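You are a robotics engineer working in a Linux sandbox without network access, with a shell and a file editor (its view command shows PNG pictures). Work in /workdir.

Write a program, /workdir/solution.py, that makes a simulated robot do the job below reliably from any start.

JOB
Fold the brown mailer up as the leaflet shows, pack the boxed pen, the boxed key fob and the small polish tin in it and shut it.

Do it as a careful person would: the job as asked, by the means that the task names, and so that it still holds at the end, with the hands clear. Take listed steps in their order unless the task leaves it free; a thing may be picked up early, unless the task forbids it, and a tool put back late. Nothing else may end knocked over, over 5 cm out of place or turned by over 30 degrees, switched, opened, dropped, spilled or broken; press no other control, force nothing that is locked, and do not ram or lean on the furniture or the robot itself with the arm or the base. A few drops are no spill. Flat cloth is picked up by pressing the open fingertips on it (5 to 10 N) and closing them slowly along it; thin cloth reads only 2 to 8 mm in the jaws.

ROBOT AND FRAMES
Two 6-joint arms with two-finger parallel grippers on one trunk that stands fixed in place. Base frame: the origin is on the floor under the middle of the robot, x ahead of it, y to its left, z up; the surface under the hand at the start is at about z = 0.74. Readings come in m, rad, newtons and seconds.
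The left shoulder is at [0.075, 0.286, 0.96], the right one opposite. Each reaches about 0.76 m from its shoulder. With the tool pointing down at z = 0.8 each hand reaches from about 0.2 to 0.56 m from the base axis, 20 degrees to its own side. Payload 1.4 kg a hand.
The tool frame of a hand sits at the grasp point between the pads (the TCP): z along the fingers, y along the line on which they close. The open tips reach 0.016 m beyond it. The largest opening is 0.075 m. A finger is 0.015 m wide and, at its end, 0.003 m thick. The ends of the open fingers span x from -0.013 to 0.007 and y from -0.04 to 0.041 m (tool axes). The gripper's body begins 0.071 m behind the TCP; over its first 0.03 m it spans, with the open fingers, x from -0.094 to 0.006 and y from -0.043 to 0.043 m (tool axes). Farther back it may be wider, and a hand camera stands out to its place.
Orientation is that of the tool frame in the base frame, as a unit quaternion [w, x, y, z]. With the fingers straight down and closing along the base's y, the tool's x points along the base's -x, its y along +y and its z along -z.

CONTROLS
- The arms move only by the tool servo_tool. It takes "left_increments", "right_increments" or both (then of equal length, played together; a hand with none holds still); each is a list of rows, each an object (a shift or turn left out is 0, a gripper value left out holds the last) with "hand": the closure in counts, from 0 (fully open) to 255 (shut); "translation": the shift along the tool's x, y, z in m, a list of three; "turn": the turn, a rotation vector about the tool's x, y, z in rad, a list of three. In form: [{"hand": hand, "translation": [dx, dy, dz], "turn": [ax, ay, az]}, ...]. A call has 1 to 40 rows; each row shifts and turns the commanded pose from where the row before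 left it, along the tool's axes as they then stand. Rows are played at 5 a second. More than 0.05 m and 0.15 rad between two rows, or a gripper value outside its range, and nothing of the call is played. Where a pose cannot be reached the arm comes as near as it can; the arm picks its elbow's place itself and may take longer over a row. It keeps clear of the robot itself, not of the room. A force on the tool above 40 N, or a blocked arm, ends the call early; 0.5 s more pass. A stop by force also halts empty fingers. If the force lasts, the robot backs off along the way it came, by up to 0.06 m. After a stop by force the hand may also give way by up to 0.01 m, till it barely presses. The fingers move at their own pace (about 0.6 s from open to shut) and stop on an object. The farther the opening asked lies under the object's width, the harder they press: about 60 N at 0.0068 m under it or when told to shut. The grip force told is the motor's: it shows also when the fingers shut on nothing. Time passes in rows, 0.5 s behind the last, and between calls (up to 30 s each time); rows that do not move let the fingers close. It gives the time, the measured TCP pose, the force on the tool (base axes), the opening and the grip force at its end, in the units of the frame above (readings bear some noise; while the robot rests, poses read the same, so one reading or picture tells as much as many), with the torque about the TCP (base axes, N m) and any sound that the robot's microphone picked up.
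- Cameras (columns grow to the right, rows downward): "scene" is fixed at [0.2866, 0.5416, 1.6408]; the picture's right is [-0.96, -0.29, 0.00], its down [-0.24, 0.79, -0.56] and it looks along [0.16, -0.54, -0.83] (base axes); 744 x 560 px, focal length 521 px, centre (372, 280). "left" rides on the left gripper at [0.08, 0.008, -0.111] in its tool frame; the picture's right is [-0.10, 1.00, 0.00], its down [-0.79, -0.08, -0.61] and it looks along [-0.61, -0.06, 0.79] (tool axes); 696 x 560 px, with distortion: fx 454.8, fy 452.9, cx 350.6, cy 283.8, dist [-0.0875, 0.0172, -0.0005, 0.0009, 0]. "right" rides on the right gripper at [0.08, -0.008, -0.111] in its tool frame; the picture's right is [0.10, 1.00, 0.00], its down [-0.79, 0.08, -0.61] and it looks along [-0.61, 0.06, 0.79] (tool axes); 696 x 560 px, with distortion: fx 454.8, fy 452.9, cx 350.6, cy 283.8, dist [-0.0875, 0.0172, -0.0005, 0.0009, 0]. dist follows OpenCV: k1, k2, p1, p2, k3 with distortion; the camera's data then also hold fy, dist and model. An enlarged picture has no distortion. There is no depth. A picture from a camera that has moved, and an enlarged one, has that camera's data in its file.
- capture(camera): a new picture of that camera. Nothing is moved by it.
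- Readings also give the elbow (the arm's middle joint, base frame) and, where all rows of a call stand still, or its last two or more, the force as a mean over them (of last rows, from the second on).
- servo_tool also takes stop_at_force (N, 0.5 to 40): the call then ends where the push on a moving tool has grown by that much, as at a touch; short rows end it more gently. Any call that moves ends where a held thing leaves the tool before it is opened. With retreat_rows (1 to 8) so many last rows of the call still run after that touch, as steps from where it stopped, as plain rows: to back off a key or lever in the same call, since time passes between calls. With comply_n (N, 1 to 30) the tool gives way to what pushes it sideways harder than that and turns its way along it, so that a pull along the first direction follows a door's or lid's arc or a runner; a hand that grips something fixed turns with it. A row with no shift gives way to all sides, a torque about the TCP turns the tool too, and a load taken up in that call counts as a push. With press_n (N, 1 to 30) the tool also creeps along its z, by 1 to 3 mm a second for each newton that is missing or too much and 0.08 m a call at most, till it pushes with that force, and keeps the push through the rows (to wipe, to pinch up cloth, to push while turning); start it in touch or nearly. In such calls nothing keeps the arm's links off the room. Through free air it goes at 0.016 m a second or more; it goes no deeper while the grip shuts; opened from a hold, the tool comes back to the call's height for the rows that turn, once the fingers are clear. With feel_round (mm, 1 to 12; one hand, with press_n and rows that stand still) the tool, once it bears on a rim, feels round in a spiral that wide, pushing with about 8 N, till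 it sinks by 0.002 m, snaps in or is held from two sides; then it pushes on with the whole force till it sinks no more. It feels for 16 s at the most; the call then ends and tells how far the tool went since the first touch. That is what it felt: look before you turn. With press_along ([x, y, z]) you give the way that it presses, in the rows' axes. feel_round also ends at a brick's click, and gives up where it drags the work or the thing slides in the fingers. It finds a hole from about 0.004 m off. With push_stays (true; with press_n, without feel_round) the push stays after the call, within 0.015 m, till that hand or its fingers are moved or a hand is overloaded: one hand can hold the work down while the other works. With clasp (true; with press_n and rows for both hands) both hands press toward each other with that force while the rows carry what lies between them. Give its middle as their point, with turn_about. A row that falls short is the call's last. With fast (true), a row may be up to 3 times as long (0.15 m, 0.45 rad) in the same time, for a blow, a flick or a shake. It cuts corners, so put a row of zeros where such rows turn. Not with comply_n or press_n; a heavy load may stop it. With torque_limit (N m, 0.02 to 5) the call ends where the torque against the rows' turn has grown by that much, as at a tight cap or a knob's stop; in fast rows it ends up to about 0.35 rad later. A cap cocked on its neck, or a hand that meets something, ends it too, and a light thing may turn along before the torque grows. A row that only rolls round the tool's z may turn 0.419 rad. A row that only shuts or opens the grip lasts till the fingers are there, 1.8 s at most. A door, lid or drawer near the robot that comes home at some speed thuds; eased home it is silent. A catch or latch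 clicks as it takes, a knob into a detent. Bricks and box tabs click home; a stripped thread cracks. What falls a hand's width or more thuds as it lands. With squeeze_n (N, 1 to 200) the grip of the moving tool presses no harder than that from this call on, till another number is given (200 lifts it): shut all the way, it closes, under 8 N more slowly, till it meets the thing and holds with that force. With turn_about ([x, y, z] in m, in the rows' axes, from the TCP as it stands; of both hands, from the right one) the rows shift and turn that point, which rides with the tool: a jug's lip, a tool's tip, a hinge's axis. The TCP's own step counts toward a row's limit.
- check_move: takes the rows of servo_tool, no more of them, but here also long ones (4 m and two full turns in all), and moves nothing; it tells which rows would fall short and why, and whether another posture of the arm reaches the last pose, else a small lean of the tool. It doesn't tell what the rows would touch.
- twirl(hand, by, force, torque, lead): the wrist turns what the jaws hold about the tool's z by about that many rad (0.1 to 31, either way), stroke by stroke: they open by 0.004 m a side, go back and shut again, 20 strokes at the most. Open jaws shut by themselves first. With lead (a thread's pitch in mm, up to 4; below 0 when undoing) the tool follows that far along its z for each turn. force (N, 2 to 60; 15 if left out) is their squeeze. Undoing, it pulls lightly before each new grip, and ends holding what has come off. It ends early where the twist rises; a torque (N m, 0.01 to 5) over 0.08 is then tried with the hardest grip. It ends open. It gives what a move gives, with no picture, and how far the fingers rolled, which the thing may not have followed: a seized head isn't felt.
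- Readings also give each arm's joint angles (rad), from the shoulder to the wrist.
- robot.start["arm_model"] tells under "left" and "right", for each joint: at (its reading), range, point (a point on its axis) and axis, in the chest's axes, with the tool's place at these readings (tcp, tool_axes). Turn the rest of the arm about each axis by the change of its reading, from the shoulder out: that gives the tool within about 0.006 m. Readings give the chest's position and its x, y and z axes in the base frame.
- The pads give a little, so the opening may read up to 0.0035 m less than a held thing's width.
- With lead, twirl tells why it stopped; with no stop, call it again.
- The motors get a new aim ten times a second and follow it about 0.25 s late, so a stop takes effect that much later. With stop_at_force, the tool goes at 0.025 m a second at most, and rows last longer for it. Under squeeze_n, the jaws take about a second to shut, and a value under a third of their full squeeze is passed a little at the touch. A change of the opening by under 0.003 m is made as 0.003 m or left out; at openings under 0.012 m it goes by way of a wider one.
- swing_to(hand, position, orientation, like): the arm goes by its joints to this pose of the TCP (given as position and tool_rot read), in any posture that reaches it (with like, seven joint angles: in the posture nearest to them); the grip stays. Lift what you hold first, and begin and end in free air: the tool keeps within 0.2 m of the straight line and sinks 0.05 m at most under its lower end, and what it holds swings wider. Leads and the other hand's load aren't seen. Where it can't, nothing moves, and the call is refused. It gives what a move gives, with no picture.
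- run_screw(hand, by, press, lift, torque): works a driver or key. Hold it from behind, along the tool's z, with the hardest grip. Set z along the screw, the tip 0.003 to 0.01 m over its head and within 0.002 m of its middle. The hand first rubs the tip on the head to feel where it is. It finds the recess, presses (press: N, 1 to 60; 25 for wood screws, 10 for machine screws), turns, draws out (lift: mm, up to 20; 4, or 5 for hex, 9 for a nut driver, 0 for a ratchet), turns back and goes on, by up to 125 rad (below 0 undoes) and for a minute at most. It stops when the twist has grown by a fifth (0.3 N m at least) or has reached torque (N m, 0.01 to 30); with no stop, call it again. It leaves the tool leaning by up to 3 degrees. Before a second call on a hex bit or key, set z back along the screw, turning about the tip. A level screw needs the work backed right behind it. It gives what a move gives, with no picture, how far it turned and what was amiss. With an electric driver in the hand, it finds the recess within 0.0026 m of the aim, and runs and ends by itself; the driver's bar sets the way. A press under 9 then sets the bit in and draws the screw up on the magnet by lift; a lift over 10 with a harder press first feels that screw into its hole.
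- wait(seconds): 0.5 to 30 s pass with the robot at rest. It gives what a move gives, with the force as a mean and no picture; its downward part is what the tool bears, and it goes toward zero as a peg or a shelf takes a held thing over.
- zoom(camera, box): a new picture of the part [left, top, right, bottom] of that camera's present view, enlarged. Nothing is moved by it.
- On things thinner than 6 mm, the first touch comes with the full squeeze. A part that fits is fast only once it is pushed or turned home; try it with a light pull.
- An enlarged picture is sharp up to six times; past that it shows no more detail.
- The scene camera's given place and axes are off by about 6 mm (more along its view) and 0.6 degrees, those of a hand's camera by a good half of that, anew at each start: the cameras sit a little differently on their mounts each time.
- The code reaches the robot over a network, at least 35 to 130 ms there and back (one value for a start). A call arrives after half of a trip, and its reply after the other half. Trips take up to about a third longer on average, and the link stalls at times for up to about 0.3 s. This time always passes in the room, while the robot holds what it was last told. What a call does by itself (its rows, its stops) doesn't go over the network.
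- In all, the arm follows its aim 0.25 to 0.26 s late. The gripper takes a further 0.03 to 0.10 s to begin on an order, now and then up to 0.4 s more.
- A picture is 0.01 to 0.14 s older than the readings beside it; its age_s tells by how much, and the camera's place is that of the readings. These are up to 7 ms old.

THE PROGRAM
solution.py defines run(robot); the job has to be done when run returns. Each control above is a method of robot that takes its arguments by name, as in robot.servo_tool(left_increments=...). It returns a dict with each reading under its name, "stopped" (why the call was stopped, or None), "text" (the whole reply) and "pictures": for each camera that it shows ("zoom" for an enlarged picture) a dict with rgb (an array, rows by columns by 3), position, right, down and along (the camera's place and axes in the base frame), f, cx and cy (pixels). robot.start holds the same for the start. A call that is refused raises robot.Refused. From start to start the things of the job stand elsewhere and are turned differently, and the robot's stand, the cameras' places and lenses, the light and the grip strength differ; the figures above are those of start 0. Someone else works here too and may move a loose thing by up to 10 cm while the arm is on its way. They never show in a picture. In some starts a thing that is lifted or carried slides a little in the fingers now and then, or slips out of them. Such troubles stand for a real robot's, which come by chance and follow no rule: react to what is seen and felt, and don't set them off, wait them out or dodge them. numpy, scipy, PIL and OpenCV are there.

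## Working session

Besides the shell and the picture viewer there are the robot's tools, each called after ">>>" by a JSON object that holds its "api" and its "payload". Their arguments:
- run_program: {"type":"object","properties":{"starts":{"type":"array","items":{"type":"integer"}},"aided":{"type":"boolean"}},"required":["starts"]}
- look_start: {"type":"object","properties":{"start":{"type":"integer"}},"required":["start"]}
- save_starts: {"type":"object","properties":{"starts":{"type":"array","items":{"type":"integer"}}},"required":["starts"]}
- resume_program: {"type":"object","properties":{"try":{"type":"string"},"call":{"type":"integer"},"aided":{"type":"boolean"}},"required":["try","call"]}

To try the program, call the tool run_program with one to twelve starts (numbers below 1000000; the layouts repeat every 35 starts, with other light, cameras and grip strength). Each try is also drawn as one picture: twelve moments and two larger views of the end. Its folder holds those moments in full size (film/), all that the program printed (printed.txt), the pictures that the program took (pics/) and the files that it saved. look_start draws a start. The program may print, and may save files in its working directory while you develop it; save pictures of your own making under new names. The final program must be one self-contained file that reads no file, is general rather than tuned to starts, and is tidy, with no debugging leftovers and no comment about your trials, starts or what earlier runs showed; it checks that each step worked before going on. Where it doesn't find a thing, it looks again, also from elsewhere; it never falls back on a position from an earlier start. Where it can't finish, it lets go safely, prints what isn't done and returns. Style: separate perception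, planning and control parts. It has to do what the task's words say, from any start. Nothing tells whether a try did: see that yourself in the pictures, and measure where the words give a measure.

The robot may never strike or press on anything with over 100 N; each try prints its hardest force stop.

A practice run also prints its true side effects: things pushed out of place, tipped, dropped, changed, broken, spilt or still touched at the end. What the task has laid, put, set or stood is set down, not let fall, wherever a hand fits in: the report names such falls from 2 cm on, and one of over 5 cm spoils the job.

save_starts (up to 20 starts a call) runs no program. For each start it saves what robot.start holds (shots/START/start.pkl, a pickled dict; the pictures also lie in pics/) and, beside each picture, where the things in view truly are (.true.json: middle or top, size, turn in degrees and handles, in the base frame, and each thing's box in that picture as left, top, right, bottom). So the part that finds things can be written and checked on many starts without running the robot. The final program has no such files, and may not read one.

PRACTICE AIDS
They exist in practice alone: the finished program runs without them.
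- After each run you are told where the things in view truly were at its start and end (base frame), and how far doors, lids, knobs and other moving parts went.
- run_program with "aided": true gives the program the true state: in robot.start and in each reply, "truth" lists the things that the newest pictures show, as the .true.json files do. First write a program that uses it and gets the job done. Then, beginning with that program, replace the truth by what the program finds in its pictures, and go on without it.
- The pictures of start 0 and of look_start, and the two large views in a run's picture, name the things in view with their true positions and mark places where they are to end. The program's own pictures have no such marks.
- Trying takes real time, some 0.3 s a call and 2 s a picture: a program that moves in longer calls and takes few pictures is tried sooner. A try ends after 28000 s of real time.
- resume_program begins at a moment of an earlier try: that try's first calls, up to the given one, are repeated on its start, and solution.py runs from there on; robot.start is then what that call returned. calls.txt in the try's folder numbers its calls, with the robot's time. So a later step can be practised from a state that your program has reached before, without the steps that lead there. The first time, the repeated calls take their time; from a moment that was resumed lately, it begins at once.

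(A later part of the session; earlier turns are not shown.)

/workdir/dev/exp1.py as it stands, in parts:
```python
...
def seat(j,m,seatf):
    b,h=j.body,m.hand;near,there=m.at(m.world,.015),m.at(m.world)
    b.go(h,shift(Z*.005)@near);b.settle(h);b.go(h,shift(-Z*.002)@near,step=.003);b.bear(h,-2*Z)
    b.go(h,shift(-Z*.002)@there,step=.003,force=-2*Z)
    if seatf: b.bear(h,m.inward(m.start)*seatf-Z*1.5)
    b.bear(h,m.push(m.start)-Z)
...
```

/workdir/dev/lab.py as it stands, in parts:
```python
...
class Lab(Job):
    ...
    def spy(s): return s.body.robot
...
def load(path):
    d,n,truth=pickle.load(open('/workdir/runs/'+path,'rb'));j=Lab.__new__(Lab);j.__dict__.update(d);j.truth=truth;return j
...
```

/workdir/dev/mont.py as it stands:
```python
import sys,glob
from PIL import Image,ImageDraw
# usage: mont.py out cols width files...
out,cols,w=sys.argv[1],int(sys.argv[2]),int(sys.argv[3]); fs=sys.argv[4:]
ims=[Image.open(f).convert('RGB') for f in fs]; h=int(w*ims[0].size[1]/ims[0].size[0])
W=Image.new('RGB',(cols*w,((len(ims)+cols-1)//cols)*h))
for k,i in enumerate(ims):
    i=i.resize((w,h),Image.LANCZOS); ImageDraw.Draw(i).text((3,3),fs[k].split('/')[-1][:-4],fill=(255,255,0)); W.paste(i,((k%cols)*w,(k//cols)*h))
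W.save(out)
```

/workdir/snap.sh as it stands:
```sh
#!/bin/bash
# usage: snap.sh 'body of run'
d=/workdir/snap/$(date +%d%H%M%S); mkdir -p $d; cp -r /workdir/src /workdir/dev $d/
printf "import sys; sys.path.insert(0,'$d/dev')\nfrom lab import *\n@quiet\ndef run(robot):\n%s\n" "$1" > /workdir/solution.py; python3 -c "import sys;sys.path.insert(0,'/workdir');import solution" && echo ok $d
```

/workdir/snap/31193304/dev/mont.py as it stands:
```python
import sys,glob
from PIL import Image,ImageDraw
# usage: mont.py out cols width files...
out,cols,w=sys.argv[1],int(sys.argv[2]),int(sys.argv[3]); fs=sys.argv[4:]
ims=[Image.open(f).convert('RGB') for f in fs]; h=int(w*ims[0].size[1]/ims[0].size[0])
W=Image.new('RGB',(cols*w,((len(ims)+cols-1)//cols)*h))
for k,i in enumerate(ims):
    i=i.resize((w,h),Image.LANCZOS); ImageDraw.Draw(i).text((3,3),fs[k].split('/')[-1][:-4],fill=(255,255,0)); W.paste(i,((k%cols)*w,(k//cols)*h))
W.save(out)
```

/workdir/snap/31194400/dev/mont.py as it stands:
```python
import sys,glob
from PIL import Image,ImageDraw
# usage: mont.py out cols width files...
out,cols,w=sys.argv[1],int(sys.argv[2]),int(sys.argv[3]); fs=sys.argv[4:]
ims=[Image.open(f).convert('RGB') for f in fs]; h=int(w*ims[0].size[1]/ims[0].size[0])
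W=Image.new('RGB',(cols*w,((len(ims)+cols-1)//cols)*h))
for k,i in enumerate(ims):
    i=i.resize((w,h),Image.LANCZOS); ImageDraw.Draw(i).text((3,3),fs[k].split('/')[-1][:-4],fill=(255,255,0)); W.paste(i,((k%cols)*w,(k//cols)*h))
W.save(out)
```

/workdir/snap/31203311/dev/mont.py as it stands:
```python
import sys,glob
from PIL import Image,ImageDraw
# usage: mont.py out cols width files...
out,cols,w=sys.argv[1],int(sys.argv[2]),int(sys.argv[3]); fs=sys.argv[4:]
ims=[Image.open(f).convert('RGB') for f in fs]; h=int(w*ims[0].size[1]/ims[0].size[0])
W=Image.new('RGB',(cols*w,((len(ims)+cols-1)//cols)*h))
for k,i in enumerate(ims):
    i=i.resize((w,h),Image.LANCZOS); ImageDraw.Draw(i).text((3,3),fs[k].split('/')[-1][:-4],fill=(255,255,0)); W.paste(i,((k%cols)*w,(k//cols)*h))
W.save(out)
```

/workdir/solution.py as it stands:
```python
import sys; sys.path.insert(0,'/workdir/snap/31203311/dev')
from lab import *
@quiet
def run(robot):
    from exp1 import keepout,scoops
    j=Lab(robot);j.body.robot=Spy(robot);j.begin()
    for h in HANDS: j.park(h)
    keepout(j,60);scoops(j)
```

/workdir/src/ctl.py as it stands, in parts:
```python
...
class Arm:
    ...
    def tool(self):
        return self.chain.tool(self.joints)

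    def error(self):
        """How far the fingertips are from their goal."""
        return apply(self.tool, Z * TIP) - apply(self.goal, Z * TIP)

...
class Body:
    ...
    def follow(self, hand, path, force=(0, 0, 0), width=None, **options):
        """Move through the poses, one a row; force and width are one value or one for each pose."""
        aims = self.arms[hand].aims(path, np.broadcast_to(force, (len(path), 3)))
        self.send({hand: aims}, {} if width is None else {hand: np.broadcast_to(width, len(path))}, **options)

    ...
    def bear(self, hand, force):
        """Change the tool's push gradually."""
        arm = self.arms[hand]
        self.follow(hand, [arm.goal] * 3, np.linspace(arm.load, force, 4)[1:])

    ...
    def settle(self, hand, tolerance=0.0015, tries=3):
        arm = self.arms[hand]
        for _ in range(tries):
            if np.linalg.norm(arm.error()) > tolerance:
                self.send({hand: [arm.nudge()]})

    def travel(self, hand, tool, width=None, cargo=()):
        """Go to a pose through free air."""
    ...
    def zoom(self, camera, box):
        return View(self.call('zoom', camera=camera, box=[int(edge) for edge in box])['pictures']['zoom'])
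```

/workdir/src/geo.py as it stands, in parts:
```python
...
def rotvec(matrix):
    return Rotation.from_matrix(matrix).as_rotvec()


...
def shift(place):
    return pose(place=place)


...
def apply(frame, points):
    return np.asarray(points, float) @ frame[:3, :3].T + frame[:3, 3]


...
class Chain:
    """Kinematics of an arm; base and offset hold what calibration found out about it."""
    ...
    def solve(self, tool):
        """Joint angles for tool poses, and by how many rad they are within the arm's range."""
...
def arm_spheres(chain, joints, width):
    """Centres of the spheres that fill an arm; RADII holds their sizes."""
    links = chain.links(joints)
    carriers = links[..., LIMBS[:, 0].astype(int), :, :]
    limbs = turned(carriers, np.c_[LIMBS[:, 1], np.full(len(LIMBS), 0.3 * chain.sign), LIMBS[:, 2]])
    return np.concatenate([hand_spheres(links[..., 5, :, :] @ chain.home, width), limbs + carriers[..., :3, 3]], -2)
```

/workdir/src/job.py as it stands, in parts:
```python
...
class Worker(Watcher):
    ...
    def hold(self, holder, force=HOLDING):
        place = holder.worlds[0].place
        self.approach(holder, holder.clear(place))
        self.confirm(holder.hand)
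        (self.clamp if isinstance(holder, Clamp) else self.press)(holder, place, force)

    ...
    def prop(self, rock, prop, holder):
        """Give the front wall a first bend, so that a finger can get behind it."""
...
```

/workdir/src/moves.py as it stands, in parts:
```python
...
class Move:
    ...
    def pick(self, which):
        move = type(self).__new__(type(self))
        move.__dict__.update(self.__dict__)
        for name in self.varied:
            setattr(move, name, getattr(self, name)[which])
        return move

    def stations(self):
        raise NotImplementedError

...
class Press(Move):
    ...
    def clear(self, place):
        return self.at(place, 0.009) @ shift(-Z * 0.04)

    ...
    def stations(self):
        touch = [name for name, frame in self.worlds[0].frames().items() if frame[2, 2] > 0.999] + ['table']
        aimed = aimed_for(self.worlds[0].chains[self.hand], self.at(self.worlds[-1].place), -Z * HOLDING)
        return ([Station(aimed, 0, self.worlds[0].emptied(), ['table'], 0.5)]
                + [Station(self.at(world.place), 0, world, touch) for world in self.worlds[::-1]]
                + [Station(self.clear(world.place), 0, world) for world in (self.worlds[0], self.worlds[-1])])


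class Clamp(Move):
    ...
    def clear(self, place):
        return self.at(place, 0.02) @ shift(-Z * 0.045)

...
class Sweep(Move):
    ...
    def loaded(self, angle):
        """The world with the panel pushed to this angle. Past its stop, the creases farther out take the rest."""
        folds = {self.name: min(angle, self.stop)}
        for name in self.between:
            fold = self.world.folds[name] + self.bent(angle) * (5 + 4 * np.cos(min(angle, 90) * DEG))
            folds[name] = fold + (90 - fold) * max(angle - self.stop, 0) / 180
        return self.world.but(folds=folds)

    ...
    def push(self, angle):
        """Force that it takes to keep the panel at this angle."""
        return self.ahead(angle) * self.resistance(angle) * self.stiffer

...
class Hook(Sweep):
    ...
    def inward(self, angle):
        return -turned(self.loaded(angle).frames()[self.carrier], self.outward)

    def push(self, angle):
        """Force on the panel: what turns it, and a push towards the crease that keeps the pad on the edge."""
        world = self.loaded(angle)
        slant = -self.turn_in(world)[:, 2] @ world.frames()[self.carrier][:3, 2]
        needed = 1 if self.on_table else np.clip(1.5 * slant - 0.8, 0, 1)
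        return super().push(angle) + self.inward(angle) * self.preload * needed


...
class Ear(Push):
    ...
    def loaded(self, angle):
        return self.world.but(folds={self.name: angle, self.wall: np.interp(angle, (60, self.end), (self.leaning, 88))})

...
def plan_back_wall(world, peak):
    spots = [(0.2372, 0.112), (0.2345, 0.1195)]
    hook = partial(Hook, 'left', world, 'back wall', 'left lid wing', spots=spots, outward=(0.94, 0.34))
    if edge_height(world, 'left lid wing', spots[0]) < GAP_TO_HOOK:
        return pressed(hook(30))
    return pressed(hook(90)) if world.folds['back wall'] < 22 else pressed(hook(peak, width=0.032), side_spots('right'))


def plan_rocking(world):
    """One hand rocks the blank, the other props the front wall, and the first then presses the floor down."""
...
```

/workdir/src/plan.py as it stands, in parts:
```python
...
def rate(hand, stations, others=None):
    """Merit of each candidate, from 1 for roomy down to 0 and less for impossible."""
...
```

```bash
cd /workdir; for s in 5 2 11 19; do echo "== $s"; grep -A1 "PLAN lift" runs/088_start$s/log.txt | cut -c1-100; grep "TRIAL back" runs/088_start$s/log.txt | cut -c16-70; done; grep -v TRIAL runs/088_start15/log.txt | cut -c1-110 | head -24; python3 - <<'E'
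import pickle,glob,re
R=[]
for f in glob.glob('/workdir/runs/088_*/keep.pkl'): R+=pickle.load(open(f,'rb'))
R.sort(key=lambda r:r[1]);print(len(R));print(R[0][2][:400]);print(R[-1][2][:300])
import numpy as np
d=np.array([r[1] for r in R]);m=np.array(['other arm' in r[2] for r in R])
for a in np.arange(-.01,.08,.01): k=(d>=a)&(d<a+.01);print('%.2f'%a,k.sum(),m[k].sum())
E
```

```text
== 5
PLAN lift the back wall 0.88
    Hook left 30 z [-1.6 -3.1 -9.4] x [ 3.1 -9.2  2.5] spot [234.5 119.5   0. ] f0.90
 seat0 pre3.5 step8 in -7.2 z 2.9 after 31.7 z -8.8 sli
 seat7 pre3.5 step8 in -1.2 z 3.4 after 32.4 z -9.4 sli
 seat0 pre3.5 step3 in -5.5 z 2.6 after 28.6 z -9.7 sli
 seat0 pre6.0 step8 in -2.2 z 3.7 after 51.1 z -16.0 sl
 seat0 pre6.0 step3 in -1.5 z 3.5 after 48.5 z -16.7 sl
 seat8 pre6.0 step3 in -0.7 z 3.3 after 48.9 z -16.1 sl
 seat0 pre9.0 step3 in -0.8 z 4.1 after 65.2 z -15.7 sl
== 2
PLAN lift the back wall 1.30
    Hook left 30 z [-1.3 -1.4 -9.8] x [-3.5  9.3 -0.9] spot [234.5 119.5   0. ] f0.90
 seat0 pre3.5 step8 in -3.2 z 1.0 after 0.4 z -1.3 OK
 seat7 pre3.5 step8 in -0.3 z 1.3 after 0.6 z -1.4 OK
 seat0 pre3.5 step3 in -1.4 z 1.2 after 0.3 z -3.8 OK
 seat0 pre6.0 step8 in -1.7 z 1.3 after -0.2 z -1.8 OK
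 seat0 pre6.0 step3 in -1.6 z 1.2 after -0.0 z -4.0 OK
 seat8 pre6.0 step3 in -1.2 z 1.6 after 0.1 z -4.0 OK
 seat0 pre9.0 step3 in -2.5 z 1.3 after -0.4 z -4.5 OK
== 11
PLAN lift the back wall 1.17
    Hook left 30 z [-1.4 -1.3 -9.8] x [ 2.7 -9.6  0.9] spot [234.5 119.5   0. ] f0.90
 seat0 pre3.5 step8 in -5.3 z 1.2 after 33.7 z -11.9 sl
 seat7 pre3.5 step8 in -1.6 z 1.9 after -0.8 z -1.7 OK
 seat0 pre3.5 step3 in -6.1 z 1.2 after 34.0 z -13.1 sl
 seat0 pre6.0 step8 in -3.0 z 2.0 after 56.6 z -20.2 sl
 seat0 pre6.0 step3 in -2.8 z 1.7 after 56.1 z -16.2 sl
 seat8 pre6.0 step3 in -2.6 z 1.7 after 56.1 z -15.6 sl
 seat0 pre9.0 step3 in -3.7 z 2.0 after 74.0 z -18.0 sl
== 19
PLAN lift the back wall 1.12
    Hook left 30 z [-1.4 -1.3 -9.8] x [ 2.7 -9.6  0.9] spot [234.5 119.5   0. ] f0.90
 seat0 pre3.5 step8 in -9.1 z 1.5 after 34.4 z -11.3 sl
 seat7 pre3.5 step8 in -2.6 z 2.2 after 35.8 z -12.3 sl
 seat0 pre3.5 step3 in -4.6 z 2.1 after 33.4 z -11.4 sl
 seat0 pre6.0 step8 in -4.4 z 2.3 after -2.2 z -2.0 OK
 seat0 pre6.0 step3 in -4.7 z 2.1 after -2.2 z -3.9 OK
 seat8 pre6.0 step3 in -3.7 z 1.9 after -2.1 z -4.7 OK
 seat0 pre9.0 step3 in -5.5 z 2.3 after -3.4 z -3.7 OK
/workdir/runs/088_start15 Thu Dec 31 20:33:37 2026
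BLANK (0.404 0.153 -19.7) true (0.412 0.171 -20.0) z 0.7365 0.40290159016103805 350 0.779510022271715 ['leafle
left True [] [3.  1.7 2.8 2.9 2.8 5.9 2.4] [-0.4 -0.3  0.5 -2.1 -1.1  2.9]
right True [] [3.3 1.8 2.4 2.4 1.6 2.7 1.8] [ 0.3  0.2 -0.5  0.2  0.1  0.4]
LOOK 39 94s (0.405 0.154 -19.5) d0  hid: TF LLWg | real 51 cpu 7
    place [37.  17.5 25. ] 1.14 101 104s 
  dragged 116 136s [-4.4  2.2  2.2] F[ 2.2  1.1 -5.2] k0.0 
  dragged 116 136s [0.5 1.7 1.6] F[-1.7 -2.3 -2.7] k0.0 
  dragged 117 137s [-4.   2.3  2. ] F[ 2.8  1.  -5.5] k0.0 
  dragged 117 137s [0.8 1.6 1.5] F[-1.8 -2.3 -2.9] k0.0 
  dragged 118 138s [-3.7  2.5  2.2] F[ 3.3  0.8 -5.6] k0.0 
  dragged 118 138s [0.1 1.7 1.5] F[-2.1 -2.  -4.4] k0.0 
  dragged 119 139s [-3.3  2.5  1.8] F[ 3.7  0.5 -5.5] k0.0 
  dragged 119 139s [0.1 1.6 1.4] F[-2.1 -2.3 -4.3] k0.0 
  dragged 120 140s [-2.7  2.4  1.9] F[ 4.   0.2 -5.3] k0.0 
  dragged 120 140s [-0.   1.5  1.5] F[-2.1 -2.5 -4.6] k0.0 
LOOK 130 155s (0.384 0.180 9.5) d15  hid: TF LLWg | real 105 cpu 13
PLAN fold up the right wall 1.13
    Hook right 30 z [ 2.6  2.3 -9.4] x [-9.7  0.6 -2.5] spot [ -30. -249.    0.] f0.60
    Press left 0 z [  0.   0. -10.] x [-3.4  9.4  0. ] spot [-30.  80.   3.] f0.00
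  full 227 276s [  2.7  30.2 -15.7] F[-1.7 -0.6  4.9] k1.0 RWT6 RIW-2
  off 229 280s [ 1.2  0.3 -2.7] F[-1.2 -0.   0.5] k1.0 RWT6 RIW-2
LOOK 236 290s (0.385 0.187 10.2) d7 RWT6 RIW-2 hid: L TF LLWg LWT LIW | real 221 cpu 17
PLAN fold up the left wall 1.38
300
every row is in reach
every row is in reach
-0.01 7 0
0.00 35 1
0.01 59 0
0.02 59 0
0.03 39 2
0.04 37 0
0.05 42 0
0.06 15 0
0.07 7 0
```

```bash
cd /workdir; grep "^LOOK" runs/088_start11/log.txt | cut -c1-60; cat > dev/exp2.py <<'E'
from exp1 import *
class H2(Hook):
    def choices(self,raised): return self.ch
def variants(w):
    out=[]
    for spot in [(0.2345,0.1195),(0.228,0.1375)]:
      for tilt,lean,skew in ((12,0,0),(12,0,-12),(12,0,12),(4,0,0),(22,0,0),(12,8,0),(12,-8,0)):
        if spot[1]>.13 and (tilt,lean,skew)!=(12,0,0): continue
        H2.ch=([tilt],[lean],[skew],[.9]);m=H2('left',w,'back wall','left lid wing',8,[spot],(0.94,0.34));me=rate('left',m.stations())
        for k in range(2):
            if me[k]>.15: out.append(((tilt,lean,skew,k,spot[1]),m.pick(k)))
    return out
def go(j):
    w=j.world;sc,m,ho=plan_back_wall(w.but(),90);j.hold(ho);b=j.body;a=j.arms['left']
    for n,(v,m) in enumerate(variants(w)):
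        m.preload=5;R=w.place[:3,:3].T@m.turn
        b.travel('left',m.clear(w),OPEN);seat(j,m,0);e0=w.place[:3,:3].T@a.error()*1e3
        if v[:3]==(12,0,0): cv2.imwrite('in%d.png'%n,j.spy.zoom(camera='left',box=[60,150,640,400])['pictures']['zoom']['rgb'][...,::-1])
        es=[]
        for x in (.3,.8,1.5,3,7):
            b.follow('left',[m.at(m.loaded(x))],[m.push(x)]);e=a.error();es.append('%.1f/%.1f'%(e@m.inward(x)*1e3,(apply(a.tool,Z*TIP)-apply(m.at(w),Z*TIP))[2]*1e3))
            ok=e@m.inward(x)<.010
            if not ok: break
        print('TRIAL',n,v,'x',R[:,0]*10,'in',e0,' '.join(es),'OK' if ok else 'slip')
        if ok: b.follow('left',[m.at(m.loaded(x)) for x in (4,2,.5)],m.push(0));b.bear('left',np.zeros(3));b.go('left',m.at(w,.015),m.clear(w))
        else: b.go('left',shift(Z*.02)@a.goal);b.go('left',m.clear(w))
if __name__=='__main__':
    for p in sys.argv[1:]: print([v for v,m in variants(load(p).world)])
E
python3 dev/exp2.py 088_start11/ck/$(ls runs/088_start11/ck | sed -n 2p)
```

```text
LOOK 39 93s (0.378 0.244 -7.9) d1  hid: LBE LLWg LOW LWT LIW
LOOK 133 159s (0.368 0.215 18.5) d11  hid: TF LBE LLWg LIW |
LOOK 235 294s (0.367 0.215 18.5) d1  hid: TF LLWg LWT LIW | 
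LOOK 342 436s (0.368 0.219 19.1) d4  hid: L TF LBE LLWg LWT 
LOOK 452 578s (0.369 0.218 18.9) d1 LWT23 hid: L TF LLWg LIW
[(12, 0, 0, 1, 0.1195), (4, 0, 0, 0, 0.1195), (4, 0, 0, 1, 0.1195), (12, -8, 0, 1, 0.1195), (12, 0, 0, 1, 0.1375)]
```

```bash
cd /workdir; sed -i 's/me\[k\]>.15/me[k]>.06/' dev/exp2.py; python3 dev/exp2.py 088_start2/ck/0039.pkl 088_start5/ck/0039.pkl 088_start11/ck/0133.pkl; ./snap.sh "    from exp2 import go
    go(restore(robot,'088_start2/ck/0039.pkl'))"
```

```text
[(12, 0, 0, 0, 0.1195), (12, 0, 0, 1, 0.1195), (12, 0, -12, 0, 0.1195), (12, 0, -12, 1, 0.1195), (12, 0, 12, 0, 0.1195), (4, 0, 0, 0, 0.1195), (22, 0, 0, 1, 0.1195), (12, -8, 0, 0, 0.1195), (12, -8, 0, 1, 0.1195), (12, 0, 0, 0, 0.1375), (12, 0, 0, 1, 0.1375)]
[]
[(12, 0, 0, 1, 0.1195), (4, 0, 0, 0, 0.1195), (4, 0, 0, 1, 0.1195), (12, -8, 0, 1, 0.1195), (12, 0, 0, 1, 0.1375)]
ok /workdir/snap/31204424
```

>>> {"api": "resume_program", "payload": {"try": "runs/088_start2", "call": 39, "aided": true}}

```text
start 2: the program ran to its end; ended at 365 s after 190 calls; force stops 0; side effects: mb box is still touched; picture: runs/089_start2/film.png
truly, at the start (base frame, m): brown mailer middle [0.329, 0.157, 0.741], turned -71.0 degrees; boxed pen middle [0.465, -0.301, 0.766], turned 163.0 degrees; brown mailer inside top [0.333, 0.158, 0.743], turned -71.0 degrees; boxed key fob middle [0.389, -0.298, 0.766], turned 163.0 degrees; small polish tin middle [0.435, -0.176, 0.766], turned 163.0 degrees; brown mailer front wall middle [0.238, 0.126, 0.741], turned to 0.0 degrees (shut 90.0, open 0.0); brown mailer right outer wall middle [0.374, 0.025, 0.741], turned to 0.0 degrees (shut 90.0, open 0.0); brown mailer right front ear middle [0.28, 0.005, 0.741],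 turned to -0.0 degrees (shut 90.0, open 0.0); brown mailer right wall top middle [0.387, -0.011, 0.741], turned to 0.0 degrees (shut 90.0, open 0.0); brown mailer back wall middle [0.421, 0.188, 0.741], turned to -0.0 degrees (shut 90.0, open 0.0); brown mailer right back ear middle [0.461, 0.067, 0.741], turned to 0.0 degrees (shut 90.0, open 0.0); brown mailer right inner wall middle [0.399, -0.048, 0.741], turned to 0.0 degrees (shut 90.0, open 0.0); brown mailer left front ear middle [0.198, 0.247, 0.741], turned to -0.0 degrees (shut 90.0, open 0.0); brown mailer left outer wall middle [0.284, 0.288, 0.741], turned to 0.0 degrees (shut 90.0, open 0.0); brown mailer left back ear middle [0.379, 0.309, 0.741], turned to 0.0 degrees (shut 90.0, open 0.0); brown mailer lid middle [0.512, 0.219, 0.741], turned to -0.0 degrees (shut 90.0, open 0.0)
truly, at the end (base frame, m): brown mailer middle [0.329, 0.157, 0.741], turned -71.0 degrees; boxed pen middle [0.465, -0.301, 0.766], turned 163.0 degrees; brown mailer inside top [0.333, 0.159, 0.743], turned -71.0 degrees; small polish tin middle [0.435, -0.176, 0.766], turned 163.0 degrees; brown mailer left lid wing middle [0.473, 0.332, 0.742], turned to 1.1 degrees (shut 90.0, open 0.0); brown mailer front wall middle [0.237, 0.126, 0.741], turned to 0.0 degrees (shut 90.0, open 0.0); brown mailer left outer wall middle [0.284, 0.289, 0.741], turned to 0.0 degrees (shut 90.0, open 0.0); brown mailer left front ear middle [0.197, 0.247, 0.742], turned to 0.0 degrees (shut 90.0, open 0.0); brown mailer left back ear middle [0.378, 0.309, 0.742], turned to 0.0 degrees (shut 90.0, open 0.0); brown mailer back wall middle [0.421, 0.189, 0.741], turned to -0.0 degrees (shut 90.0, open 0.0); brown mailer lid middle [0.511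, 0.22, 0.742], turned to 0.3 degrees (shut 90.0, open 0.0); brown mailer tuck flap middle [0.598, 0.25, 0.742], turned to -0.0 degrees (shut 90.0, open 0.0); brown mailer left wall top middle [0.271, 0.326, 0.742], turned to -0.0 degrees (shut 90.0, open 0.0); brown mailer right front ear middle [0.28, 0.006, 0.742], turned to 0.0 degrees (shut 90.0, open 0.0); brown mailer right outer wall middle [0.374, 0.026, 0.741], turned to 0.0 degrees (shut 90.0, open 0.0); brown mailer left inner wall middle [0.259, 0.362, 0.742], turned to 0.0 degrees (shut 90.0, open 0.0)
truly, parts that move: brown mailer front wall turns from 90 (shut) to 0 (open) degrees: 0 at the start, 0 to 0 on the way, 0 at the end; brown mailer right outer wall turns from 90 (shut) to 0 (open) degrees: 0 at the start, 0 to 0 on the way, 0 at the end; brown mailer right front ear turns from 90 (shut) to 0 (open) degrees: -0 at the start, -0 to -0 on the way, 0 at the end; brown mailer right wall top turns from 90 (shut) to 0 (open) degrees: 0 at the start, 0 to 0 on the way, 0 at the end; brown mailer back wall turns from 90 (shut) to 0 (open) degrees: -0 at the start, -0 to 7.7 on the way, -0 at the end; brown mailer right back ear turns from 90 (shut) to 0 (open) degrees: 0 at the start, 0 to 0 on the way, -0 at the end; brown mailer right inner wall turns from 90 (shut) to 0 (open) degrees: 0 at the start, 0 to 0 on the way, 0 at the end; brown mailer left front ear turns from 90 (shut) to 0 (open) degrees: -0 at the start, -0 to -0 on the way, 0 at the end
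```

```bash
cd /workdir; cat runs/089_start2/log.txt | cut -c1-170; ls runs/089_start2/*.png
```

```text
/workdir/runs/089_start2 Thu Dec 31 20:45:20 2026
TRIAL 0 (12, 0, 0, 0, 0.1195) x [-3.4  9.4  0. ] in [ 2.6 -2.6  1.2] -1.3/-0.7 -0.6/-0.9 -0.4/1.1 -0.3/8.5 -0.1/26.9 OK
TRIAL 1 (12, 0, 0, 1, 0.1195) x [ 3.4 -9.4 -0. ] in [ 3.5 -1.1  1.6] -1.6/-0.3 -1.4/-0.5 -1.1/2.8 -0.8/9.5 -0.4/27.6 OK
TRIAL 2 (12, 0, -12, 0, 0.1195) x [-1.4  9.9  0. ] in [ 4.4 -4.5  0.8] -2.2/-1.2 -1.9/-1.2 -1.5/0.4 -1.4/7.3 -1.2/27.3 OK
TRIAL 3 (12, 0, -12, 1, 0.1195) x [ 1.4 -9.9 -0. ] in [ 3.9 -1.7  1.2] -2.9/-0.7 -2.3/-1.1 -2.2/2.5 -1.8/9.3 -1.4/27.5 OK
TRIAL 4 (12, 0, 12, 0, 0.1195) x [-5.3  8.5  0. ] in [ 2.7 -0.2  0.8] -2.0/-1.0 -2.1/-1.0 -1.6/0.8 -1.4/8.1 -0.8/27.6 OK
TRIAL 5 (4, 0, 0, 0, 0.1195) x [-3.4  9.4  0. ] in [ 1.7 -1.1  0.9] -1.2/-0.9 -0.5/-1.2 -0.4/0.1 0.1/7.4 0.6/25.9 OK
TRIAL 6 (22, 0, 0, 1, 0.1195) x [ 3.4 -9.4 -0. ] in [2.3 0.1 1.3] -1.8/-0.7 -1.5/-0.6 -1.2/1.2 -1.1/8.4 -0.9/27.0 OK
TRIAL 7 (12, -8, 0, 0, 0.1195) x [-3.6  9.2 -1.4] in [ 2.  -1.3  1.4] -1.0/-0.6 -1.0/-0.8 -0.3/-0.1 -0.2/7.3 0.1/24.9 OK
TRIAL 8 (12, -8, 0, 1, 0.1195) x [ 3.6 -9.2  1.4] in [4.4 0.1 1.7] -1.6/-0.1 -1.2/-0.3 -0.6/0.5 -0.7/7.5 -0.5/26.1 OK
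TRIAL 9 (12, 0, 0, 0, 0.1375) x [-3.4  9.4  0. ] in [ 2.9 -3.   0.9] -1.1/-1.0 -1.0/-1.1 -0.3/0.5 -0.1/7.5 0.1/26.0 OK
TRIAL 10 (12, 0, 0, 1, 0.1375) x [ 3.4 -9.4 -0. ] in [ 3.8 -0.7  1.1] -1.5/-0.6 -1.4/-0.8 -1.4/0.7 -0.8/8.4 -0.4/26.1 OK
real 242 cpu 5
runs/089_start2/film.png
runs/089_start2/in0.png
runs/089_start2/in1.png
runs/089_start2/in10.png
runs/089_start2/in9.png
```

```bash
cd /workdir; cat > dev/exp2.py <<'E'
from exp1 import *
def go(j):
    w=j.world;sc,m,ho=plan_back_wall(w.but(),90);j.hold(ho);b=j.body;a=j.arms['left'];h='left'
    near,there=m.at(w,.015),m.at(w);inw=m.inward(0)
    def z(): return '%.1f'%((apply(a.tool,Z*TIP+Y*m.side*OPEN/2)[2]-TABLE)*1e3)
    for n,(down,seatf,pre,keep) in enumerate([(2,5,5,1),(5,8,5,1),(5,8,5,3),(8,12,5,2),(3.5,7,4,1),(5,8,3.5,1),(5,8,7,1)]):
        m.preload=pre;b.travel('left',m.clear(w),OPEN);zs=[]
        b.go(h,shift(Z*.005)@near);b.settle(h);b.go(h,shift(-Z*.002)@near,step=.003);zs+=[z()];b.bear(h,-down*Z);zs+=[z()]
        b.go(h,shift(-Z*.002)@there,step=.003,force=down*(.8*inw-Z));zs+=[z()]
        b.bear(h,inw*seatf-down*Z);zs+=[z()];e0=a.error()@inw*1e3
        b.bear(h,m.push(0)-keep*Z);zs+=[z()]
        if n<2: cv2.imwrite('in%d.png'%n,j.spy.zoom(camera='left',box=[60,150,640,400])['pictures']['zoom']['rgb'][...,::-1])
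        es=[]
        for x in (.3,.8,1.5,3,7):
            b.follow('left',[m.at(m.loaded(x))],[m.push(x)]);e=a.error();es.append('%.1f/%s'%(e@m.inward(x)*1e3,z()))
            ok=e@m.inward(x)<.010
            if not ok: break
        print('TRIAL',(down,seatf,pre,keep),'z',' '.join(zs),'in %.1f'%e0,' '.join(es),'OK' if ok else 'slip',(rotvec(a.tool[:3,:3].T@a.goal[:3,:3]))/DEG)
        if ok: b.follow('left',[m.at(m.loaded(x)) for x in (4,2,.5)],m.push(0));b.bear('left',np.zeros(3));b.go('left',m.at(w,.015),m.clear(w))
        else: b.go('left',shift(Z*.02)@a.goal);b.go('left',m.clear(w))
E
./snap.sh "    from exp2 import go
    go(restore(robot,'088_start5/ck/0039.pkl'))"
```

```text
ok /workdir/snap/31205009
```

>>> {"api": "resume_program", "payload": {"try": "runs/088_start5", "call": 39}}

```text
start 5: the program ran to its end; ended at 226 s after 113 calls; force stops 0; side effects: mb box is still touched; picture: runs/090_start5/film.png
truly, at the start (base frame, m): brown mailer middle [0.372, 0.098, 0.741], turned -78.0 degrees; boxed pen middle [0.541, -0.26, 0.766], turned -114.0 degrees; brown mailer inside top [0.376, 0.099, 0.743], turned -78.0 degrees; boxed key fob middle [0.529, -0.336, 0.766], turned -114.0 degrees; small polish tin middle [0.413, -0.277, 0.766], turned -114.0 degrees; brown mailer front wall middle [0.278, 0.078, 0.741], turned to 0.0 degrees (shut 90.0, open 0.0); brown mailer right front ear middle [0.306, -0.047, 0.741], turned to -0.0 degrees (shut 90.0, open 0.0); brown mailer left front ear middle [0.251, 0.202, 0.741], turned to -0.0 degrees (shut 90.0, open 0.0); brown mailer right outer wall middle [0.402, -0.037, 0.741], turned to 0.0 degrees (shut 90.0, open 0.0); brown mailer right wall top middle [0.41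, -0.075, 0.741], turned to 0.0 degrees (shut 90.0, open 0.0); brown mailer left outer wall middle [0.342, 0.234, 0.741], turned to 0.0 degrees (shut 90.0, open 0.0); brown mailer back wall middle [0.467, 0.119, 0.741], turned to -0.0 degrees (shut 90.0, open 0.0); brown mailer right inner wall middle [0.418, -0.113, 0.741], turned to 0.0 degrees (shut 90.0, open 0.0); brown mailer left wall top middle [0.334, 0.272, 0.741], turned to 0.0 degrees (shut 90.0, open 0.0); brown mailer right back ear middle [0.493, -0.006, 0.741], turned to 0.0 degrees (shut 90.0, open 0.0); brown mailer left back ear middle [0.438, 0.243, 0.741], turned to 0.0 degrees (shut 90.0, open 0.0)
truly, at the end (base frame, m): brown mailer middle [0.371, 0.097, 0.741], turned -78.0 degrees; boxed pen middle [0.541, -0.26, 0.766], turned -114.0 degrees; brown mailer inside top [0.375, 0.098, 0.743], turned -78.0 degrees; boxed key fob middle [0.529, -0.336, 0.766], turned -114.0 degrees; small polish tin middle [0.413, -0.277, 0.766], turned -114.0 degrees; brown mailer left lid wing middle [0.534, 0.255, 0.741], turned to -0.0 degrees (shut 90.0, open 0.0); brown mailer front wall middle [0.277, 0.077, 0.742], turned to 0.0 degrees (shut 90.0, open 0.0); brown mailer left outer wall middle [0.341, 0.233, 0.742], turned to 0.0 degrees (shut 90.0, open 0.0); brown mailer left front ear middle [0.25, 0.202, 0.742], turned to 0.0 degrees (shut 90.0, open 0.0); brown mailer back wall middle [0.466, 0.118, 0.742], turned to -0.0 degrees (shut 90.0, open 0.0); brown mailer left back ear middle [0.437, 0.243, 0.742], turned to 0.0 degrees (shut 90.0, open 0.0); brown mailer lid middle [0.559, 0.139, 0.741], turned to -0.0 degrees (shut 90.0, open 0.0); brown mailer tuck flap middle [0.649, 0.158, 0.742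], turned to 0.1 degrees (shut 90.0, open 0.0); brown mailer left wall top middle [0.333, 0.271, 0.742], turned to -0.0 degrees (shut 90.0, open 0.0); brown mailer right front ear middle [0.305, -0.048, 0.742], turned to 0.0 degrees (shut 90.0, open 0.0); brown mailer right outer wall middle [0.401, -0.038, 0.742], turned to 0.0 degrees (shut 90.0, open 0.0)
truly, parts that move: brown mailer front wall turns from 90 (shut) to 0 (open) degrees: 0 at the start, 0 to 0 on the way, 0 at the end; brown mailer right front ear turns from 90 (shut) to 0 (open) degrees: -0 at the start, -0 to -0 on the way, 0 at the end; brown mailer left front ear turns from 90 (shut) to 0 (open) degrees: -0 at the start, -0 to -0 on the way, 0 at the end; brown mailer right outer wall turns from 90 (shut) to 0 (open) degrees: 0 at the start, 0 to 0 on the way, 0 at the end; brown mailer right wall top turns from 90 (shut) to 0 (open) degrees: 0 at the start, 0 to 0 on the way, 0 at the end; brown mailer left outer wall turns from 90 (shut) to 0 (open) degrees: 0 at the start, 0 to 0 on the way, 0 at the end; brown mailer back wall turns from 90 (shut) to 0 (open) degrees: -0 at the start, -0 to -0 on the way, -0 at the end; brown mailer right inner wall turns from 90 (shut) to 0 (open) degrees: 0 at the start, 0 to 0 on the way, 0 at the end
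```

```bash
cd /workdir; cat runs/090_start5/log.txt | cut -c1-190; python3 dev/mont.py /tmp/a.png 1 900 runs/090_start5/in0.png runs/089_start2/in1.png
```

```text
/workdir/runs/090_start5 Thu Dec 31 20:50:57 2026
TRIAL (2, 5, 5, 1) z 3.1 3.2 3.1 3.5 3.1 in -6.6 -1.2/3.3 -1.4/3.5 4.3/6.2 26.1/6.3 slip [5.4 2.  1.1]
TRIAL (5, 8, 5, 1) z 2.1 3.3 3.8 4.3 2.9 in -6.0 -1.3/3.0 -1.2/3.3 5.4/6.1 26.9/6.2 slip [5.2 2.  1.2]
TRIAL (5, 8, 5, 3) z 2.7 3.9 3.8 4.4 3.2 in -6.8 -1.3/2.9 -1.0/3.3 3.4/6.3 25.2/6.3 slip [5.1 1.9 1.2]
TRIAL (8, 12, 5, 2) z 2.8 4.3 4.6 5.3 3.0 in -3.1 -0.9/3.1 -0.8/3.3 2.5/6.2 26.7/6.3 slip [5.4 2.1 1.3]
TRIAL (3.5, 7, 4, 1) z 1.9 2.5 3.0 3.8 3.0 in -4.1 -0.8/2.6 -0.6/3.1 2.6/6.1 21.9/6.0 slip [4.6 1.7 1.3]
TRIAL (5, 8, 3.5, 1) z 2.8 3.7 3.7 4.4 2.8 in -5.0 -0.5/3.0 -0.4/2.9 2.4/5.9 21.3/6.0 slip [4.3 1.6 1.1]
TRIAL (5, 8, 7, 1) z 2.8 3.9 3.8 4.3 2.7 in -3.3 -0.9/3.6 -0.8/3.8 1.8/6.8 32.4/6.3 slip [6.6 2.1 1.3]
real 118 cpu 4
```

View /tmp/a.png

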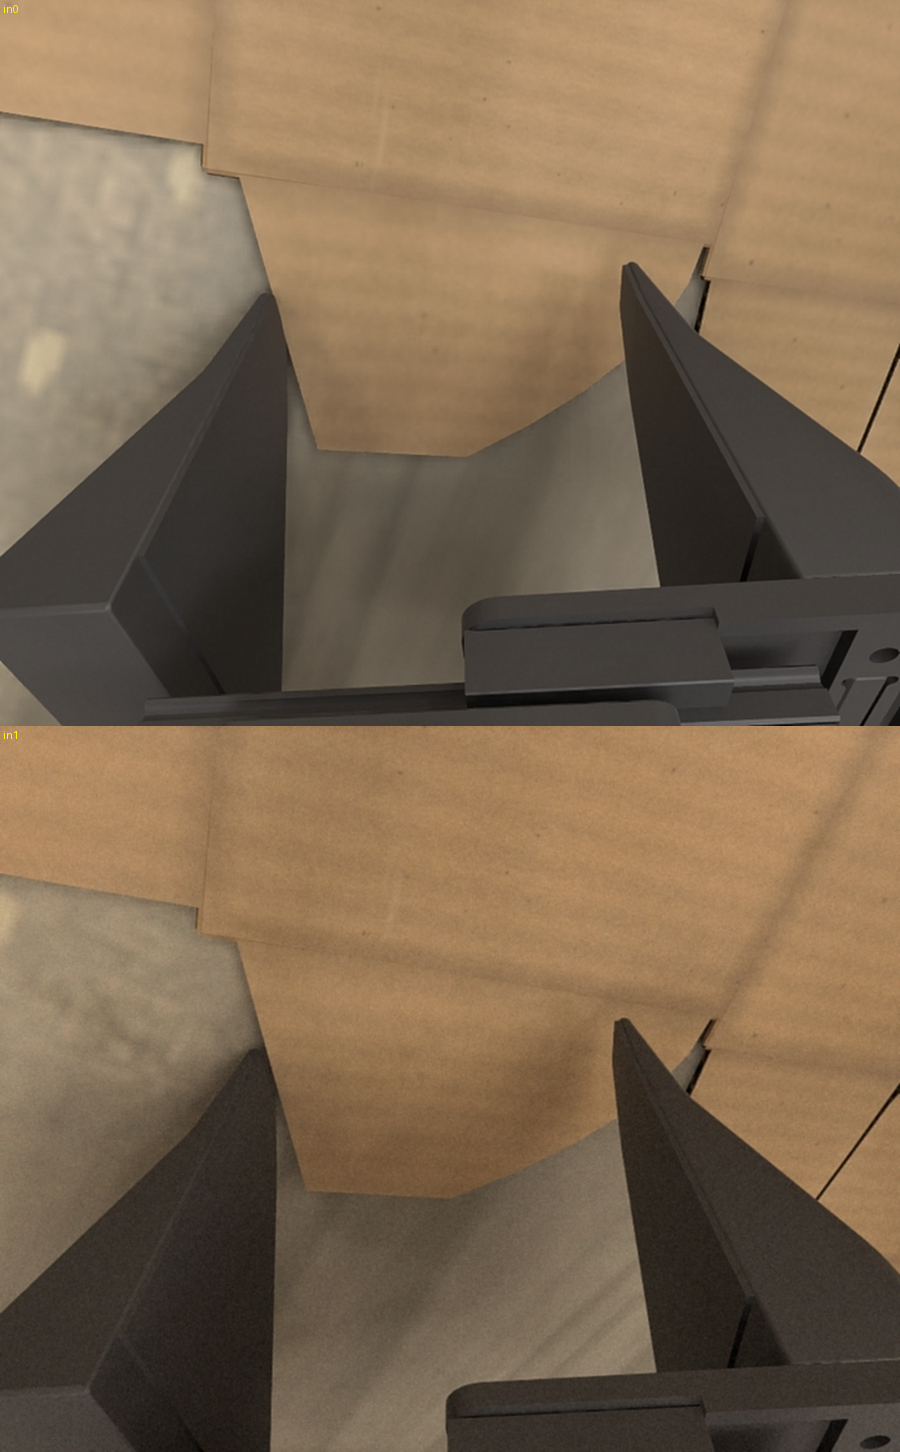

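```bash
cd /workdir; grep -B3 -A3 "would meet" runs/087_start9/log.txt | cut -c1-200 | head -12; python3 - <<'E'
import sys;sys.path.insert(0,'dev')
from lab import *
import glob
R=[]
for f in glob.glob('/workdir/runs/088_*/keep.pkl'): R+=pickle.load(open(f,'rb'))
def parts(a,b):
    d=np.linalg.norm(a[:,None]-b,axis=-1)-RADII[:,None]-RADII;i,k=np.unravel_index(d.argmin(),d.shape);n=2*len(FINGER)
    nm=lambda i:'finger' if i<n else 'palm%d'%(i-n) if i<n+len(PALM) else 'limb%d'%(i-n-len(PALM))
    return '%.3f %s %s'%(d.min(),nm(i),nm(k))
C={h:Chain(h) for h in HANDS}
for g,d,t in R:
    if 'other arm' in t: print(parts(*[arm_spheres(C[h],C[h].solve(g[h])[0],OPEN) for h in HANDS]),t[:230].replace('\n',' '))
for p in ('087_start0/ck/0183.pkl','087_start9/ck/0092.pkl'):
    j=load(p);w=j.world;sc,rock,prop,ho=plan_rocking(w.but());print(sc,rock.hand)
    for ang in (rock.start,rock.end):
        a=arm_spheres(C[rock.hand],w.chains[rock.hand].solve(rock.at(rock.loaded(ang)))[0],0)
        for T in (prop.clear(prop.world),prop.at(prop.world),j.arms[prop.hand].goal): print(parts(a,arm_spheres(C[prop.hand],w.chains[prop.hand].solve(T)[0],OPEN)))
E
```

```text
    Rock left 14 z [ 6.1 -5.1 -6.1] x [-7.7 -2.  -6. ] spot [160.  20.   3.] f0.27
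    Prop right 42 z [ 5.6  1.7 -8.1] x [ 1.  -9.8 -1.4] spot [-131.5  -75.     0. ] f0.00
    Press left 0 z [-3.7 -4.9 -7.9] x [-2.6  8.7 -4.1] spot [-10. -80.   3.] f0.00
   !! 93 left hand out of reach, approached as far as the arm can row 20 (row 20: the arm would meet the other arm; short by 0.004 m and 0.035 rad)
   !! 95 left hand out of reach, approached as far as the arm can row 1 (row 1: the arm would meet the other arm; short by 0.01 m and 0.07 rad)
  TROUBLE left hand out of reach, approached as far as the arm can: row 1 (row 1: the arm would meet the other arm; short by 0.01 m and 0.07 rad) 96 223s 
LOOK 103 232s (0.386 0.121 27.3) d0 BW31 hid: RFE RBE ROW RWT RIW | real 183 cpu 17
PLAN lift the front wall 1.21
    Rock left 14 z [ 0.2 -5.2 -8.5] x [-4.4  7.6 -4.8] spot [160.  20.   3.] f0.18
0.020 palm19 palm19 left hand would fall short: row 4 (row 4: the arm would meet the other arm; short by 0.039 m and 0.07 rad; another posture of the arm reaches the last pose) right hand would fall short: row 4 (row 4: the arm would meet the other a
0.052 finger palm19 right hand would fall short: row 4 (row 4: the arm would meet the other arm; short by 0.074 m and 0.192 rad; another posture of the arm reaches the last pose)
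0.052 palm19 palm19 right hand would fall short: row 4 (row 4: the arm would meet the other arm; short by 0.109 m and 0.122 rad; another posture of the arm reaches the last pose)
1.0206889145159852 left
0.016 limb1 limb9
0.038 palm19 finger
0.008 limb10 finger
0.005 limb1 limb9
0.028 limb1 limb9
0.007 limb10 finger
1.2074874770849149 left
0.150 palm19 finger
0.109 palm19 finger
0.036 limb2 limb10
0.171 palm19 finger
0.128 palm19 finger
0.036 limb2 limb10
```

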